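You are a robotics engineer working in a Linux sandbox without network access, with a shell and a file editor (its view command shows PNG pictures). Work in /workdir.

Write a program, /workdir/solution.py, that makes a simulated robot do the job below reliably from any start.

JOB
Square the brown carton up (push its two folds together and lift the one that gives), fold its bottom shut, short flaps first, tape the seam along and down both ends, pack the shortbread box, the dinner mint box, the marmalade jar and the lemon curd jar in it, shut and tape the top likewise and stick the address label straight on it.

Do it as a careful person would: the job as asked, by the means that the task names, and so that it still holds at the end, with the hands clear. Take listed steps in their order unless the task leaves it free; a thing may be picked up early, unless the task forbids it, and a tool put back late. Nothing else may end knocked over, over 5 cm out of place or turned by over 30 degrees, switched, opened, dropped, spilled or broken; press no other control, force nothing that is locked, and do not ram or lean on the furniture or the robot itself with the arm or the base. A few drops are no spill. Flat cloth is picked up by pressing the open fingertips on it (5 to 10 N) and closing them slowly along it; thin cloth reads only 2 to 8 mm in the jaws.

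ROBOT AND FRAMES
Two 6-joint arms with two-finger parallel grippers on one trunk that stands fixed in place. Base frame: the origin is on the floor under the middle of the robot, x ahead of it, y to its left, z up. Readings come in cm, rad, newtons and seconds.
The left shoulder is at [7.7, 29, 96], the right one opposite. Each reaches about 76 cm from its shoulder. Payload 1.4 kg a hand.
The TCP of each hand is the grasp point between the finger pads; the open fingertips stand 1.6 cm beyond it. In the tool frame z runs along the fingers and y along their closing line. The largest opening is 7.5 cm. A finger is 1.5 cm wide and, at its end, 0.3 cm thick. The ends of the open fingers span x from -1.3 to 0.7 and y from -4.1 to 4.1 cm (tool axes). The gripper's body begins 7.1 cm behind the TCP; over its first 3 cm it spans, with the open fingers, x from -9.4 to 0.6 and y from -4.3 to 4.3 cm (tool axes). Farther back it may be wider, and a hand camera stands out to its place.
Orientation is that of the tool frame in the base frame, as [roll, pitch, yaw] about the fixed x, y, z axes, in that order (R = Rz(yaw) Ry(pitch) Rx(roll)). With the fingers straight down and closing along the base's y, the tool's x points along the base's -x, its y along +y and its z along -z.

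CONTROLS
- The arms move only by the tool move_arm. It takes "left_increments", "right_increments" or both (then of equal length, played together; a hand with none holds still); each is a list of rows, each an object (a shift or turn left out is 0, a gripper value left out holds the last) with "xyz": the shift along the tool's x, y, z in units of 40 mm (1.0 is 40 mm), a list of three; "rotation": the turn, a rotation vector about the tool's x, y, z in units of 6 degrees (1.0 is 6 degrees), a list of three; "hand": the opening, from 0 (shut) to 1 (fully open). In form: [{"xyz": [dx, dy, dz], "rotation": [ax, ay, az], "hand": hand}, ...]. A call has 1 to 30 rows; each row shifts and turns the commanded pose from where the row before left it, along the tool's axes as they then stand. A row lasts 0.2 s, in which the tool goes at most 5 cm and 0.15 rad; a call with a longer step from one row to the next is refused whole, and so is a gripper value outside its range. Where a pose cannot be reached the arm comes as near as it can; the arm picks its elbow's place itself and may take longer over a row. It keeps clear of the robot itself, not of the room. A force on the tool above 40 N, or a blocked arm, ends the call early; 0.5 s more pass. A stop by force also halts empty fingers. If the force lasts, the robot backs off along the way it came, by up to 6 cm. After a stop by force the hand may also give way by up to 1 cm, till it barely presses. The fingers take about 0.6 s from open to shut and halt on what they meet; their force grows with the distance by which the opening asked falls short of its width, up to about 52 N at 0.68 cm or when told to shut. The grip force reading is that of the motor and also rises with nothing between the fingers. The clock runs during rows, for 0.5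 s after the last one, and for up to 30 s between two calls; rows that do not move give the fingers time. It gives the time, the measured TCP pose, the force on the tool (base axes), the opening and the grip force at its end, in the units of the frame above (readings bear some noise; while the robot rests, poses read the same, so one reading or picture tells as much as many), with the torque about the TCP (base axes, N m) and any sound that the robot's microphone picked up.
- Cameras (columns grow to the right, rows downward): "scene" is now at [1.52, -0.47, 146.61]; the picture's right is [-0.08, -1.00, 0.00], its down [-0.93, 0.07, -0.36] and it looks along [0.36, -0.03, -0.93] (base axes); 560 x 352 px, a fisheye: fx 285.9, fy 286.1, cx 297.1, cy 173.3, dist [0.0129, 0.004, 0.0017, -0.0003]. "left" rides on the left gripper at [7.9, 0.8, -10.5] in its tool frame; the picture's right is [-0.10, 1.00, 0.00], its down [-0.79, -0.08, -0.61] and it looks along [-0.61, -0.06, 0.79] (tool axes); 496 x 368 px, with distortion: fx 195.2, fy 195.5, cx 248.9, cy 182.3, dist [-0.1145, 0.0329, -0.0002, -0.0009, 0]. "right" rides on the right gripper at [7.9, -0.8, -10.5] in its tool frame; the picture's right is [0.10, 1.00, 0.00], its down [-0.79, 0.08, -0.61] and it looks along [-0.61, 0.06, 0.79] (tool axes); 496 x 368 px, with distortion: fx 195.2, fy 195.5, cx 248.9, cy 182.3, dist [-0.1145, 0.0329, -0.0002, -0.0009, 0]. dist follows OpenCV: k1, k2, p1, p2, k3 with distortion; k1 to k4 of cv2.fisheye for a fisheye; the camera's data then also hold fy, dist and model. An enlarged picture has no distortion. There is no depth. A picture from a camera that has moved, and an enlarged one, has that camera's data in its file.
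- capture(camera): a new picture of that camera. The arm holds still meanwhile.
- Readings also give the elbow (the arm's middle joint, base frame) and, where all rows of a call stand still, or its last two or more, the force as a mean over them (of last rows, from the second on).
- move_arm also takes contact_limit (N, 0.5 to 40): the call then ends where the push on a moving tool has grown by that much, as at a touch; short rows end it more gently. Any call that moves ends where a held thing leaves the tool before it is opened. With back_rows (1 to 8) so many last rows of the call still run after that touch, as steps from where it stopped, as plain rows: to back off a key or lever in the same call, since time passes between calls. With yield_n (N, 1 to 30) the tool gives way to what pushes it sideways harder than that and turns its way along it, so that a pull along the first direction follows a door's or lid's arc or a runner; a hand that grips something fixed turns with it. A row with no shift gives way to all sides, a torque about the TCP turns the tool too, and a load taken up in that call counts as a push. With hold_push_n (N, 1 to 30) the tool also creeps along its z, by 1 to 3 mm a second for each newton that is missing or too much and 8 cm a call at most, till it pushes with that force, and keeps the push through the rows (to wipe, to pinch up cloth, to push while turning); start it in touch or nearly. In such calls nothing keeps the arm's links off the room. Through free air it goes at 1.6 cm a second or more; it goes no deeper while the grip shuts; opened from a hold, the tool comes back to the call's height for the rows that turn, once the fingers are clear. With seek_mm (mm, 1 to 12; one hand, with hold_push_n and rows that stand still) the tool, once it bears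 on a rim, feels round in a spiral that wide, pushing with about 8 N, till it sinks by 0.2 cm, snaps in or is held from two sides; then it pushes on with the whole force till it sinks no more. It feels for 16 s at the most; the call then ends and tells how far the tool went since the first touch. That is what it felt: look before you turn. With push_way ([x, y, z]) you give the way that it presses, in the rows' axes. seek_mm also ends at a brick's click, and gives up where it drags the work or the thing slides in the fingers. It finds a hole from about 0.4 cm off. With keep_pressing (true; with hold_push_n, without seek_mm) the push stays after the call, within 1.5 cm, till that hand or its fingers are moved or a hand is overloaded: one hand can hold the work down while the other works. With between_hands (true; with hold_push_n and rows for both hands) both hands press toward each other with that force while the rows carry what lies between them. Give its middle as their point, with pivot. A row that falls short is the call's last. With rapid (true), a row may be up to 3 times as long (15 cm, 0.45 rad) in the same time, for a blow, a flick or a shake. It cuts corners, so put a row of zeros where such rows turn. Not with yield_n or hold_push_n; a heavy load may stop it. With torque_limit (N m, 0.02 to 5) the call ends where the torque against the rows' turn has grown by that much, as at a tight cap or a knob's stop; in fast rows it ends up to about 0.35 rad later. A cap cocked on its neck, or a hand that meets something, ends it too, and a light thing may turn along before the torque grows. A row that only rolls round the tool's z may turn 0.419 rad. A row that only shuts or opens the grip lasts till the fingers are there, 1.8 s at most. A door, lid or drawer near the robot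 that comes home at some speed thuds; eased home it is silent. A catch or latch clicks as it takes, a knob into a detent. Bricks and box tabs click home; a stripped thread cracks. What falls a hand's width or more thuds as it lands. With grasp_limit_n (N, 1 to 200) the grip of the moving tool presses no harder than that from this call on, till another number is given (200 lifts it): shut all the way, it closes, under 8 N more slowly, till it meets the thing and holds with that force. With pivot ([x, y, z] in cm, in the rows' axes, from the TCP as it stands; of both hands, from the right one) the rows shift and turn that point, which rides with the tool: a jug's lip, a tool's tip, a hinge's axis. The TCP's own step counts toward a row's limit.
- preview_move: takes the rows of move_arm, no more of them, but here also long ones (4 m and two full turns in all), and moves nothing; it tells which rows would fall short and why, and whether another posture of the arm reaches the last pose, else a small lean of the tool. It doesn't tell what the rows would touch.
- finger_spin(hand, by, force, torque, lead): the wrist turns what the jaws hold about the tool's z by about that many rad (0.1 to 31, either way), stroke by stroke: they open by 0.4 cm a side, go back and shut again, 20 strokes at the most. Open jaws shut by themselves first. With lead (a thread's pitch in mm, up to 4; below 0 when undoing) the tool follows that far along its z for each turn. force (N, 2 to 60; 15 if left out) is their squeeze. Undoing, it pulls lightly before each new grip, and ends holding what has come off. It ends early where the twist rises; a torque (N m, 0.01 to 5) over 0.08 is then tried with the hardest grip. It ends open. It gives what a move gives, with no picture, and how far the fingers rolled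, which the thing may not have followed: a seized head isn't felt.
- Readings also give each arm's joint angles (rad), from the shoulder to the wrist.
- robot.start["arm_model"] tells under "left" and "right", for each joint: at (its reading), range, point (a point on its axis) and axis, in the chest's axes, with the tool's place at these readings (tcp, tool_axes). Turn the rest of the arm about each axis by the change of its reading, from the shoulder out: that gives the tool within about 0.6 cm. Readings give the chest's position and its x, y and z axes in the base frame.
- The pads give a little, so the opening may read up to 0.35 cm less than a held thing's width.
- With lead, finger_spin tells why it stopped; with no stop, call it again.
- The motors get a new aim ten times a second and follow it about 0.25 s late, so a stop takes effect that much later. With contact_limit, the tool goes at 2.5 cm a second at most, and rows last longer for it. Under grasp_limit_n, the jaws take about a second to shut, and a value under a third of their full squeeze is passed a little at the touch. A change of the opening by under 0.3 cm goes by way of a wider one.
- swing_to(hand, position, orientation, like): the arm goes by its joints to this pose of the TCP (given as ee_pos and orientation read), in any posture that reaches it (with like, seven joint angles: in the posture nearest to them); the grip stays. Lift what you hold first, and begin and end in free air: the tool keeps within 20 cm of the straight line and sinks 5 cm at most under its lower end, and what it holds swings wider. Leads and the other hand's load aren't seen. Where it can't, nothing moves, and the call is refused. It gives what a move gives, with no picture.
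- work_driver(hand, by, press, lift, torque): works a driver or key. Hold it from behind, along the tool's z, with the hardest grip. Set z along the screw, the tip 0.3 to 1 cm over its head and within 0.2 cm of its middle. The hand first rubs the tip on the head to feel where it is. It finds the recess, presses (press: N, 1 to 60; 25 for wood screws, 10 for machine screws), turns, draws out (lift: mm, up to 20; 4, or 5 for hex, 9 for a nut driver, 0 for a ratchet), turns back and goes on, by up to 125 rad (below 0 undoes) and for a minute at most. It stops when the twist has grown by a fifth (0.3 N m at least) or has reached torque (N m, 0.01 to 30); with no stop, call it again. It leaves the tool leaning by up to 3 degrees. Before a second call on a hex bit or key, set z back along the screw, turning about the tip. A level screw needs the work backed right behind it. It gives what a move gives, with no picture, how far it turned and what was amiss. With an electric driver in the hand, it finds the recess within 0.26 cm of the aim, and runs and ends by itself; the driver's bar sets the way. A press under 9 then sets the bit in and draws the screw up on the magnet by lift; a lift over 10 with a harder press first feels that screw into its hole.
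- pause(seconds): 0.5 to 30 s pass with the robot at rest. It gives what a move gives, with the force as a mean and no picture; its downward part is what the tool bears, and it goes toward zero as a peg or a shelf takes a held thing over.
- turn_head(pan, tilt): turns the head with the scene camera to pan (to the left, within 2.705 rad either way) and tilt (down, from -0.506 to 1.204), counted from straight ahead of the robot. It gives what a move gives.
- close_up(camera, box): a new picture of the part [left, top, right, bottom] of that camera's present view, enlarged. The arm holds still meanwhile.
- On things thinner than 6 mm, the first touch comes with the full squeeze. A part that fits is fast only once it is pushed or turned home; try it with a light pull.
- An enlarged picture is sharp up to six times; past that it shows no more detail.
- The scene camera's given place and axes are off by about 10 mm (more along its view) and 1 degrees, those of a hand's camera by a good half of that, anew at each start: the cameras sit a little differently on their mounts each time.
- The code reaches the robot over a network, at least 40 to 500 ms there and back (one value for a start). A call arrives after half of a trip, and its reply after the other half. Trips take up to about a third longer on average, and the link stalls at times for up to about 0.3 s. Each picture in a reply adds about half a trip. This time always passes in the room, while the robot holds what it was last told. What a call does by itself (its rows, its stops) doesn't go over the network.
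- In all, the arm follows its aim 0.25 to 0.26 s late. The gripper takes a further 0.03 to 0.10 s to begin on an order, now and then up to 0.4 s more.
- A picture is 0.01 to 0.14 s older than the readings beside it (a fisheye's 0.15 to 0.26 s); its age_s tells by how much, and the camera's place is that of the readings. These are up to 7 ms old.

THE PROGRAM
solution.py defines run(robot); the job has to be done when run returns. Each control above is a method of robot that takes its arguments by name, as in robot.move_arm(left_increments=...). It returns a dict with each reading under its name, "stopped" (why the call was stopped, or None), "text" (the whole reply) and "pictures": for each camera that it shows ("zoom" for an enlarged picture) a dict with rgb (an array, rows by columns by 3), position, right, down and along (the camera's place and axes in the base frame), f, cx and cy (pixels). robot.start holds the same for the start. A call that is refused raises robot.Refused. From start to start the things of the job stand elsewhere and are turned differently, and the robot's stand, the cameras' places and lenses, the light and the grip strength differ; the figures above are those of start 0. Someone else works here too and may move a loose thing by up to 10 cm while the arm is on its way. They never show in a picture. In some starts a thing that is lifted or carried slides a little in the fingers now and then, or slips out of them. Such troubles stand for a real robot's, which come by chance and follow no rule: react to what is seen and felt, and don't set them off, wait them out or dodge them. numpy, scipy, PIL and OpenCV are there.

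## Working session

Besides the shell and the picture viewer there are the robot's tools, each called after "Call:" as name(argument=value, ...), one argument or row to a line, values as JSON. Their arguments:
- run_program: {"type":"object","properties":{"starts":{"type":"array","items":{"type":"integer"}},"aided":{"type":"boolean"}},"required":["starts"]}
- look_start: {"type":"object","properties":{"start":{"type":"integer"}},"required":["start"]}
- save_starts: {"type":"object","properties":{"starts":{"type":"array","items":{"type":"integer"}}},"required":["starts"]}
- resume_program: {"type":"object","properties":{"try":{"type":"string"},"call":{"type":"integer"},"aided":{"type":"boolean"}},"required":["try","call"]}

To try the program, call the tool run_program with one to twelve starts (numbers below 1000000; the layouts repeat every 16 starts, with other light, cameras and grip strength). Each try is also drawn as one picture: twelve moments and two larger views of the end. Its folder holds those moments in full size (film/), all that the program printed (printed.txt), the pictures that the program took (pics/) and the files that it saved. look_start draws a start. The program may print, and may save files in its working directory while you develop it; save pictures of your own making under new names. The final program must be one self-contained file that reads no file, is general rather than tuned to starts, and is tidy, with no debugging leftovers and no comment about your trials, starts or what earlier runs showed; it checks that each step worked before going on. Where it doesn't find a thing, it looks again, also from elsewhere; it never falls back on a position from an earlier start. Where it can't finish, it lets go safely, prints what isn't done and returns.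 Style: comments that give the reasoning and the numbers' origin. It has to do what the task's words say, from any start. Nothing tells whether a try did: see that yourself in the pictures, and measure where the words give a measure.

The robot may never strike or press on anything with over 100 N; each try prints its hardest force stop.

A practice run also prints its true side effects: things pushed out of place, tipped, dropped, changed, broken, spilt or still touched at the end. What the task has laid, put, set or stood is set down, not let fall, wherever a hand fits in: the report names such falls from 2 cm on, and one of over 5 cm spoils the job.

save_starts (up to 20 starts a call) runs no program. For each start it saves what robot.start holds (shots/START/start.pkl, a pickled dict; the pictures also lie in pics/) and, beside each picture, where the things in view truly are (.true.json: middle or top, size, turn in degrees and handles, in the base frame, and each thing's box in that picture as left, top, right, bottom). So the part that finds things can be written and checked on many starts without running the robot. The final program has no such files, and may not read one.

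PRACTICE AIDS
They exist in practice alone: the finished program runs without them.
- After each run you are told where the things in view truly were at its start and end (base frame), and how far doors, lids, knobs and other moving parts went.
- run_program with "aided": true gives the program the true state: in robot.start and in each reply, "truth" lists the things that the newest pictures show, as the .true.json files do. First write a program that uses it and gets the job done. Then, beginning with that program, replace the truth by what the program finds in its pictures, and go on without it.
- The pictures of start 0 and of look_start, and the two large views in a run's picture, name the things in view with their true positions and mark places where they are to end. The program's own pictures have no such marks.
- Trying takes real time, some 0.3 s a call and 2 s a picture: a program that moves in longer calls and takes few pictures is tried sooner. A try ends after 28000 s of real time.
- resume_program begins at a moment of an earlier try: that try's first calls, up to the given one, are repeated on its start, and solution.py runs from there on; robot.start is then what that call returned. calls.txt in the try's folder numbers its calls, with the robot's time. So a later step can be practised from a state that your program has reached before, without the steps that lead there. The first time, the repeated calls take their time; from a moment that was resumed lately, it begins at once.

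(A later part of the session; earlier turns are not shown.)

View /workdir/tmp/s.png

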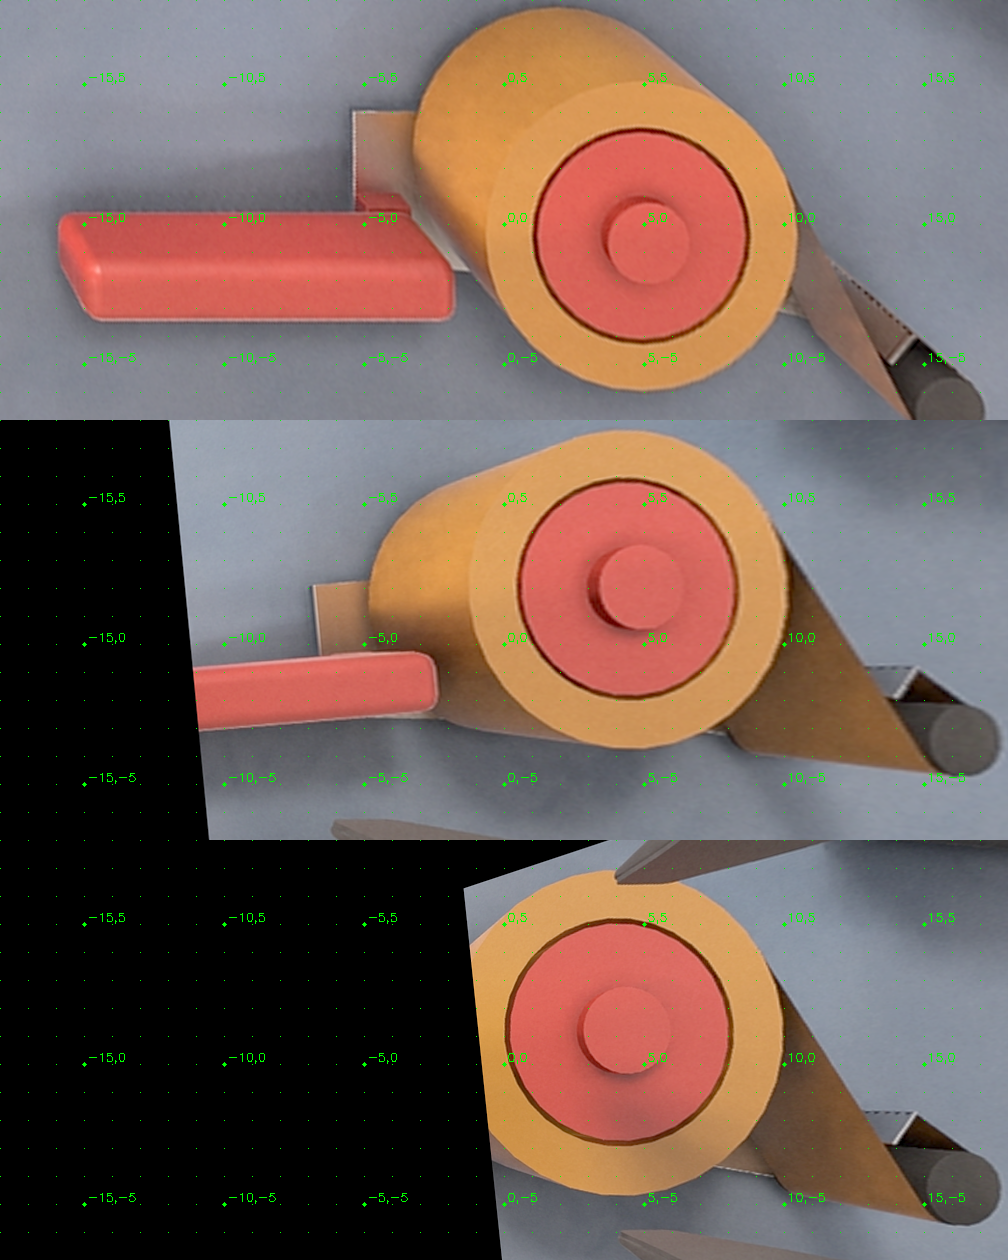

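View /workdir/tmp/a.png

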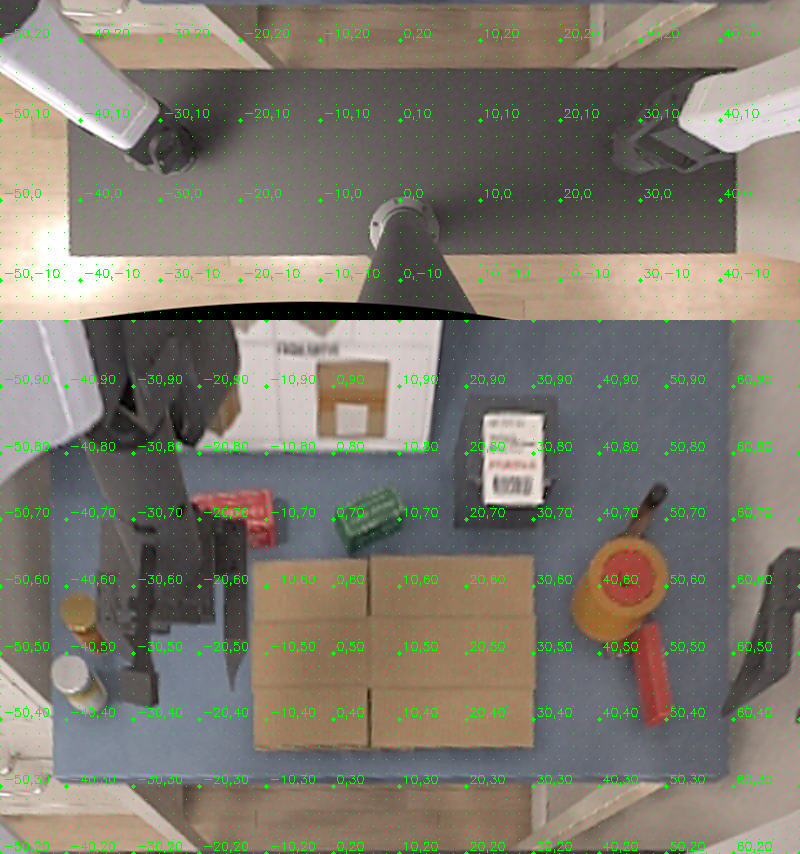

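```bash
cd /workdir; ls; ls runs exp tools; cat src/base.py
```

```text
__pycache__
exp
pics
runs
shots
solution.py
src
start0
tmp
tools
exp:
e1.py
e2.py
e3.py
e4.py
e5.py
e6.py
e7.py
e8.py

runs:
002_start1
003_start5
004_start5
005_start0
006_start6
007_start5
008_start6
009_start6
010_start13
011_start13
012_start0

tools:
dry.py
kin_fit.py
mk.sh
rect.py
sheet.py
tab.py
import numpy as np, cv2, json, pickle
from scipy.spatial.transform import Rotation as Ro
np.set_printoptions(precision=2,suppress=True,linewidth=200)
V=lambda *a: np.array(a,float)
X,Y,Z=np.eye(3)
deg=np.radians
def unit(v): v=np.asarray(v,float); return v/np.linalg.norm(v)
def rot(axis,a): return Ro.from_rotvec(unit(axis)*a).as_matrix()
def rvec(R): return Ro.from_matrix(R).as_rotvec()
def rpy(o): return Ro.from_euler('xyz',o).as_matrix()
def frame(z,x):
    z=unit(z); x=np.asarray(x,float); x=unit(x-z*(x@z)); return np.column_stack([x,np.cross(z,x),z])
DOWN=frame(-Z,-X)
SIDE={'left':1,'right':-1}
LO=V(-2.583,-1.536,0.035,-1.536,0.035,-2.059); HI=V(3.019,2.059,3.054,1.536,3.107,2.059)
def ik(hand,p,R):
    s=SIDE[hand]
    w=p-4.4*R[:,0]-16.63*R[:,2]-V(6,30*s,96)
    az=np.arctan2(w[1],w[0]); Rl=rot(Z,-az)@R
    z=Rl[:,2]; b=np.arcsin(np.clip(z[1],-1,1)); th=np.arctan2(-z[0],-z[2])
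    M=(rot(Y,th)@rot(X,b)).T@Rl@DOWN.T
    roll=np.arctan2(M[1,0],M[0,0])
    r=np.hypot(w[0],w[1])-2+7.4*np.sin(th); h=w[2]+7.4*np.cos(th)
    L1,L2,off=26.4,np.hypot(24.5,6),np.arctan2(6,24.5)
    d=np.hypot(r,h); c=(d*d-L1*L1-L2*L2)/(2*L1*L2)
    if abs(c)>1: return None
    e=np.arccos(c); q2=np.arctan2(r,h)-np.arctan2(L2*np.sin(e),L1+L2*np.cos(e)); q4=e+off
    q5=th-q2-q4+np.pi
    q5=(q5+np.pi)%(2*np.pi)-np.pi
    return V(-s*az,q2,q4,q5,np.pi/2+s*b,s*roll)
def margin(hand,p,R):
    q=ik(hand,p,R)
    if q is None: return -1.
    lo=LO.copy(); lo[2]=0.24
    return min((q-lo).min(),(HI-q).min())
def fk(hand,q,all=False):
    s=SIDE[hand]
    R1=rot(Z,-s*q[0]); a=V(6,30*s,96)+R1@V(2,0,0)
    R2=R1@rot(Y,q[1]); b=a+R2@V(0,0,26.4)
    R3=R2@rot(Y,q[2]-np.pi/2); c=b+R3@V(24.5,0,6)
    R4=R3@rot(Y,q[3]-np.pi/2); w=c+R4@V(0,0,-7.4)
    R=R4@rot(X,s*(q[4]-np.pi/2))@rot(Z,s*q[5])@DOWN
    p=w+R@V(4.4,0,16.63)
    return (a,b,c,w,p,R) if all else (p,R)
class Bot:
    def __init__(s,robot):
        s.r=robot; s.last=robot.start; s.n=0
        s.cmd={h:s.pose(h) for h in SIDE}
    def pose(s,h): return V(*s.last[h+'_ee_pos']),rpy(s.last[h+'_orientation'])
    def force(s,h): return V(*s.last[h+'_force'])
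    def joints(s,h): return np.delete(V(*s.last[h+'_joint angles']),2)
    def rows(s,h,path):
        p,R=s.cmd[h]; out=[]
        for q,Q,g in path:
            row={'xyz':(R.T@(q-p)/4).tolist(),'rotation':(rvec(R.T@Q)/deg(6)).tolist()}
            if g is not None: row['hand']=float(np.clip(g,0,1))
            out.append(row); p,R=q,Q
        return out
    def play(s,paths,**kw):
        n=max(len(v) for v in paths.values())
        paths={h:v+[v[-1]]*(n-len(v)) for h,v in paths.items()}
        for h,v in paths.items():
            m=[margin(h,p,R) for p,R,g in v]
            if min(m)<0.02:
                k=int(np.argmin(m)); raise RuntimeError(f'unreachable {h} row {k}/{len(v)} {v[k][0]} {ik(h,*v[k][:2])}')
        for i in range(0,n,30):
            a={h+'_increments':s.rows(h,v[i:i+30]) for h,v in paths.items()}
            s.last=s.r.move_arm(**a,**kw); s.n+=1
            short=[l for l in s.last['text'].split('\n') if 'short by' in l or 'out of reach' in l]
            if s.last['stopped'] or short:
                print('STOP',s.last['stopped'],short)
                for h in paths: s.cmd[h]=s.pose(h)
                return False
            for h,v in paths.items(): s.cmd[h]=v[i:i+30][-1][:2]
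        return True
    def line(s,h,way,step=3.0,turn=0.12,g=None):
        p,R=s.cmd[h]; out=[]
        for w in way:
            q=p if w[0] is None else np.asarray(w[0],float); Q=R if w[1] is None else w[1]
            gg=w[2] if len(w)>2 else g
            v=rvec(Q@R.T); n=max(1,int(np.ceil(max(np.linalg.norm(q-p)/step,np.linalg.norm(v)/turn))))
            out+=[(p+(q-p)*k/n,Ro.from_rotvec(v*k/n).as_matrix()@R,gg) for k in range(1,n+1)]
            p,R=q,Q
        return out
    def go(s,h,p=None,R=None,g=None,step=3.0,turn=0.12,**kw):
        return s.play({h:s.line(h,[(p,R)],step,turn,g)},**kw)
    def show(s,h,tag=''):
        p,R=s.pose(h); c,C=s.cmd[h]
        print(tag,h,'t',s.last['time'],'p',p,'err',p-c,'rerr',np.degrees(rvec(R@C.T)),'F',s.force(h),'T',s.last[h+'_torque'],'gap',s.last[h+'_finger_gap'],s.last[h+'_grasp_force'],'q',s.joints(h))
import time, builtins
_LOG=None
def log(*a):
    global _LOG
    if _LOG is None: _LOG=open('log.txt','w')
    builtins.print(*a,file=_LOG,flush=True)
print=log
def project(c,P):
    d=np.atleast_2d(P)-c['position']; x,y,z=d@c['right'],d@c['down'],d@c['along']
    k=c.get('dist')
    if c.get('model')=='fisheye':
        r=np.hypot(x,y)+1e-12; t=np.arctan2(r,z); s=t*(1+k[0]*t**2+k[1]*t**4+k[2]*t**6+k[3]*t**8)/r; u,v=x*s,y*s
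    else:
        u,v=x/z,y/z
        if k is not None:
            r2=u*u+v*v; s=1+k[0]*r2+k[1]*r2**2+k[4]*r2**3
            u,v=u*s+2*k[2]*u*v+k[3]*(r2+2*u*u),v*s+k[2]*(r2+2*v*v)+2*k[3]*u*v
    o=np.column_stack([c['cx']+c['f']*u,c['cy']+c.get('fy',c['f'])*v])
    return o[0] if np.ndim(P)==1 else o
def camof(b,name):
    if name=='scene': return b.scene
    c=dict(b.hcam[name]); p,R=b.pose(name); p0,R0=b.hpose[name]; M=R@R0.T
    for k in('right','down','along'): c[k]=M@c[k]
    c['position']=p+M@(c['position']-p0); return c
def setup(b):
    st=b.r.start
    pics=dict(st.get('pictures') or {})
    for n in('scene','left','right'):
        if n not in pics: pics[n]=b.r.capture(camera=n)['pictures'][n]
    b.scene=pics['scene']; b.hcam={h:pics[h] for h in SIDE}; b.hpose={h:b.pose(h) for h in SIDE}
def head(b,pan,tilt):
    b.last=b.r.turn_head(pan=pan,tilt=tilt); b.scene=b.r.capture(camera='scene')['pictures']['scene']
def zoom(b,name,P,size):
    c=camof(b,name); u,v=project(c,np.asarray(P,float)); w=size/2/np.linalg.norm(P-c['position'])*c['f']
    H,W=c['rgb'].shape[:2]
    r=b.r.close_up(camera=name,box=[int(max(0,u-w)),int(max(0,v-w)),int(min(W,u+w)),int(min(H,v+w))])
    b.truth={t['name']:t for t in r.get('truth',[])}
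    return r['pictures']['zoom']

def truth(b,pat=''):
    return {t['name']:t for t in b.last.get('truth',[]) if pat in t['name']}
def ctruth(ts):
    if isinstance(ts,dict): ts=ts.values()
    o=[]
    for t in ts:
        n=t['name']
        if n=='brown carton': o.append(f"C{t['centre']} y{t['yaw']} t{t['tilt']}")
        elif n.startswith('brown carton') and 'now' in t: o.append(''.join(w[:2] for w in n.split()[2:])+f"={t['now']:.0f}")
    return ' '.join(sorted(o))
def both(b,L,Rr,step=3.0,turn=0.12,**kw):
    """way points of equal count for both hands, played in step"""
    P={'left':[],'right':[]}; cur={h:b.cmd[h] for h in SIDE}
    for wl,wr in zip(L,Rr):
        w={'left':wl,'right':wr}; n=1; e={}
        for h in SIDE:
            p,R=cur[h]; q=p if w[h][0] is None else np.asarray(w[h][0],float); Q=R if w[h][1] is None else w[h][1]
            v=rvec(Q@R.T); e[h]=(q,Q,v); n=max(n,int(np.ceil(max(np.linalg.norm(q-p)/step,np.linalg.norm(v)/turn))))
        for h in SIDE:
            p,R=cur[h]; q,Q,v=e[h]; g=w[h][2] if len(w[h])>2 else None
            P[h]+=[(p+(q-p)*k/n,Ro.from_rotvec(v*k/n).as_matrix()@R,g) for k in range(1,n+1)]; cur[h]=(q,Q)
    return b.play(P,**kw)
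def sync(b,h,p,R):
    b.last=b.r.swing_to(hand=h,position=list(map(float,p)),orientation=Ro.from_matrix(R).as_euler('xyz').tolist()); b.cmd[h]=(np.array(p,float),R)
def jline(h,a,b_,g=None,step=3.5,turn=0.13):
    qa,qb=ik(h,*a),ik(h,*b_)
    if qb is None: raise RuntimeError(f'unreachable {h} {b_[0]}')
    n=1
    while True:
        P=[fk(h,qa+(qb-qa)*k/n) for k in range(n+1)]
        if all(np.linalg.norm(u[0]-v[0])<=step and np.linalg.norm(rvec(u[1].T@v[1]))<=turn for u,v in zip(P,P[1:])): return [(p,R,g) for p,R in P[1:]]
        n+=1
def jgo(b,h,p,R,g=None,**kw): return b.play({h:jline(h,b.cmd[h],(np.asarray(p,float),R),g)},**kw)
def jac(h,q):
    p,R=fk(h,q); J=np.zeros((6,6))
    for i in range(6):
        d=np.zeros(6); d[i]=1e-5; p2,R2=fk(h,q+d); J[:3,i]=(p2-p)/1e-5/100; J[3:,i]=rvec(R2@R.T)/1e-5
    return J
KP=V(80,80,80,10,10,10)
def push(h,p,R,F,at=None,T=(0,0,0)):
    """commanded pose that holds the tool at p,R while it exerts F (at tool point at) and T"""
    q=ik(h,p,R); F=np.asarray(F,float); T=np.asarray(T,float)
    if at is not None: T=T+np.cross(R@np.asarray(at,float)/100,F)
    return fk(h,q+jac(h,q).T@np.r_[F,T]/KP)
```

```bash
cd /workdir; cat exp/e8.py; cat tools/mk.sh tools/dry.py tools/sheet.py tools/rect.py
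```

```text
def run(robot):
    b=Bot(robot); setup(b)
    head(b,0,1.0)
    O=V(46.5,0,74); TIP=V(0,0,1.5)
    RL=rot(X,deg(-10))@DOWN; RR=rot(X,deg(10))@DOWN
    tip=lambda p,R,y=0: p-R@V(0,y,1.6)
    tz=lambda h:(b.pose(h)[0]+b.pose(h)[1]@V(0,0,1.6))
    jgo(b,'left',V(32,20,98),DOWN,g=0)
    both(b,[(tip(O+V(0,17.4,9),RL),RL,0),(tip(O+V(0,17.4,1),RL),RL,0)],[(tip(O+V(0,-30.4,9),RR),RR,0),(tip(O+V(0,-30.4,0),RR),RR,0),])
    b.go('right',tip(O+V(0,-26.2,0),RR),step=1)
    O[1]=truth(b)['brown carton left wall']['centre'][1]-3.5; print(O)
    RL=rot(X,deg(-28))@DOWN; RR=rot(X,deg(28))@DOWN
    both(b,[(tip(O+V(0,13.2,1),RL),RL,0),(tip(O+V(0,13.2,-.8),RL),RL,0)],[(tip(O+V(0,-30.2,1),RR),RR,0),(tip(O+V(0,-30.2,-.8),RR),RR,0),])
    z0=[tz('left')[2]-74,tz('right')[2]-74]; print('table',z0)
    def sq(F,th,back=0,zl=.3):
        RL=rot(X,deg(-28-max(0,th-70)*.7))@DOWN; RR=rot(X,deg(28+max(0,th-60)*.3))@DOWN
        pl=O+V(0,12.2,zl+z0[0]); pr=O+V(0,-12.2-17*np.cos(deg(th)),.3+17*np.sin(deg(th))+z0[1]); u=unit(pl-pr)
        L=push('left',tip(pl+Y*back,RL),RL,-F*u,TIP); R=push('right',tip(pr-back*u,RR),RR,F*u,TIP)
        ok=both(b,[L],[R],step=3)
        t=truth(b)
        print(F,th,'L',tz('left')-V(0,0,74+z0[0]),b.force('left'),'R',tz('right')-V(0,0,74+z0[1]),b.force('right'),[(k[13:],v['centre'],v.get('now'),v.get('tilt')) for k,v in t.items() if k.endswith(('t wall','carton'))][:2])
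    sq(0,2,.8); sq(0,2,-.5); sq(5,2); sq(26,2); sq(26,6); sq(20,13); sq(10,25)
    for th in (40,55,70,80,90): sq(4,th)
    zoom(b,'scene',O+V(0,-4,8),50)
    for th in (90,80,70,60,50): sq(0,th,1.5)
    for th in (60,75,90,100,110,120): sq(3,th)
    zoom(b,'scene',O+V(0,-4,8),50)
    for th in (115,100,90,80,70,60): sq(0,th,1.5)
    b.last=robot.pause(seconds=5); print(ctruth(truth(b)))
    zoom(b,'scene',O+V(0,-4,8),50)
#!/bin/bash
cd /workdir; cat src/base.py "$@" > solution.py; python3 -m py_compile solution.py
# dry run: perfect arm, no world; only checks reach and syntax
import sys,pickle,importlib.util,numpy as np,os
os.chdir('/workdir/tmp')
sp=importlib.util.spec_from_file_location('sol','/workdir/solution.py'); S=importlib.util.module_from_spec(sp); sp.loader.exec_module(S)
from scipy.spatial.transform import Rotation as Ro
class Fake:
    class Refused(Exception): pass
    def __init__(s,n):
        s.start=pickle.load(open(f'/workdir/shots/{n}/start.pkl','rb')); s.st=dict(s.start); s.t=0; s.calls=0
        import json
        s.st['truth']=s.start['truth']=json.load(open(f'/workdir/shots/{n}/pics/000_scene.true.json'))['things']
    def rep(s): s.calls+=1; s.st['time']=round(s.t,1); s.st['text']=''; return dict(s.st)
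    def move_arm(s,**k):
        for h in('left','right'):
            p=np.array(s.st[h+'_ee_pos']);R=S.rpy(s.st[h+'_orientation'])
            rows=k.get(h+'_increments',[])
            for r in rows:
                assert np.linalg.norm(r.get('xyz',[0]))*4<=5.001 and np.linalg.norm(r.get('rotation',[0]))*np.radians(6)<=.1501
                p=p+R@np.array(r.get('xyz',[0,0,0]))*4; R=R@Ro.from_rotvec(np.array(r.get('rotation',[0,0,0]))*np.radians(6)).as_matrix()
            s.st[h+'_ee_pos']=p.tolist(); s.st[h+'_orientation']=Ro.from_matrix(R).as_euler('xyz').tolist()
            if rows: n=len(rows); s.st[h+'_joint angles']=np.insert(S.ik(h,p,R),2,0).tolist()
        s.t+=n*.2+.8; return s.rep()
    def swing_to(s,hand,position,orientation,like=None):
        s.st[hand+'_ee_pos']=position; s.st[hand+'_orientation']=orientation; assert S.margin(hand,np.array(position),S.rpy(orientation))>0; return s.rep()
    def turn_head(s,**k): return s.rep()
    def pause(s,**k): return s.rep()
    def capture(s,camera): return {'pictures':{camera:s.start['pictures'][camera]},'truth':s.st['truth']}
    def close_up(s,camera,box): return {'pictures':{'zoom':s.start['pictures'][camera]},'truth':s.st['truth']}
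f=Fake(int(sys.argv[1])); S.run(f); print('dry ok',round(f.t),'s',f.calls,'calls')
import sys,glob,cv2,numpy as np,os
# sheet.py run pattern cols size [first last]
run=sorted(glob.glob(f'/workdir/runs/{sys.argv[1]}*'))[-1]; pat=sys.argv[2]; cols=int(sys.argv[3]); S=int(sys.argv[4])
fs=sorted(glob.glob(f'{run}/pics/*{pat}*.png')) if not pat.startswith('@') else sorted(glob.glob(f'{run}/{pat[1:]}'))
if len(sys.argv)>5: fs=fs[int(sys.argv[5]):(int(sys.argv[6]) if len(sys.argv)>6 else None)]
ims=[]
for f in fs:
    im=cv2.imread(f); k=S/max(im.shape[:2]); im=cv2.resize(im,None,fx=k,fy=k,interpolation=cv2.INTER_AREA if k<1 else cv2.INTER_CUBIC)
    cv2.putText(im,os.path.basename(f)[:-4],(3,14),0,.45,(0,255,255),1); ims.append(im)
Hh=max(i.shape[0] for i in ims)
ims=[np.pad(i,((0,Hh-i.shape[0]),(0,S-i.shape[1]),(0,0))) for i in ims]
while len(ims)%cols: ims.append(np.zeros_like(ims[0]))
cv2.imwrite('/workdir/tmp/s.png',np.vstack([np.hstack(ims[i:i+cols]) for i in range(0,len(ims),cols)])); print(run,len(fs))
import sys; sys.path.insert(0,'/workdir/src')
from base import *
import builtins; print=builtins.print
def load(f):
    c=json.load(open(f[:-4]+'.json')); c={k:(np.array(v) if isinstance(v,list) else v) for k,v in c.items()}; c['rgb']=cv2.imread(f)[:,:,::-1].copy(); return c
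def rect(c,O,ex,ey,xr,yr,ppc):
    xs=np.arange(xr[0],xr[1],1/ppc); ys=np.arange(yr[1],yr[0],-1/ppc)
    P=O+xs[None,:,None]*ex+ys[:,None,None]*ey
    uv=project(c,P.reshape(-1,3)).reshape(len(ys),len(xs),2).astype(np.float32)
    return cv2.remap(c['rgb'],uv[...,0],uv[...,1],cv2.INTER_CUBIC)
def gridon(im,xr,yr,ppc,step=1):
    im=np.ascontiguousarray((255*(im/255.)**.7).astype(np.uint8))
    for x in range(int(np.ceil(xr[0]/step))*step,int(xr[1])+1,step):
        for y in range(int(np.ceil(yr[0]/step))*step,int(yr[1])+1,step):
            q=(int((x-xr[0])*ppc),int((yr[1]-y)*ppc)); big=x%(5*step)==0 and y%(5*step)==0
            cv2.circle(im,q,2 if big else 0,(0,255,0),-1)
            if big: cv2.putText(im,f'{x},{y}',(q[0]+3,q[1]-3),0,.4,(0,255,0),1)
    return im
```

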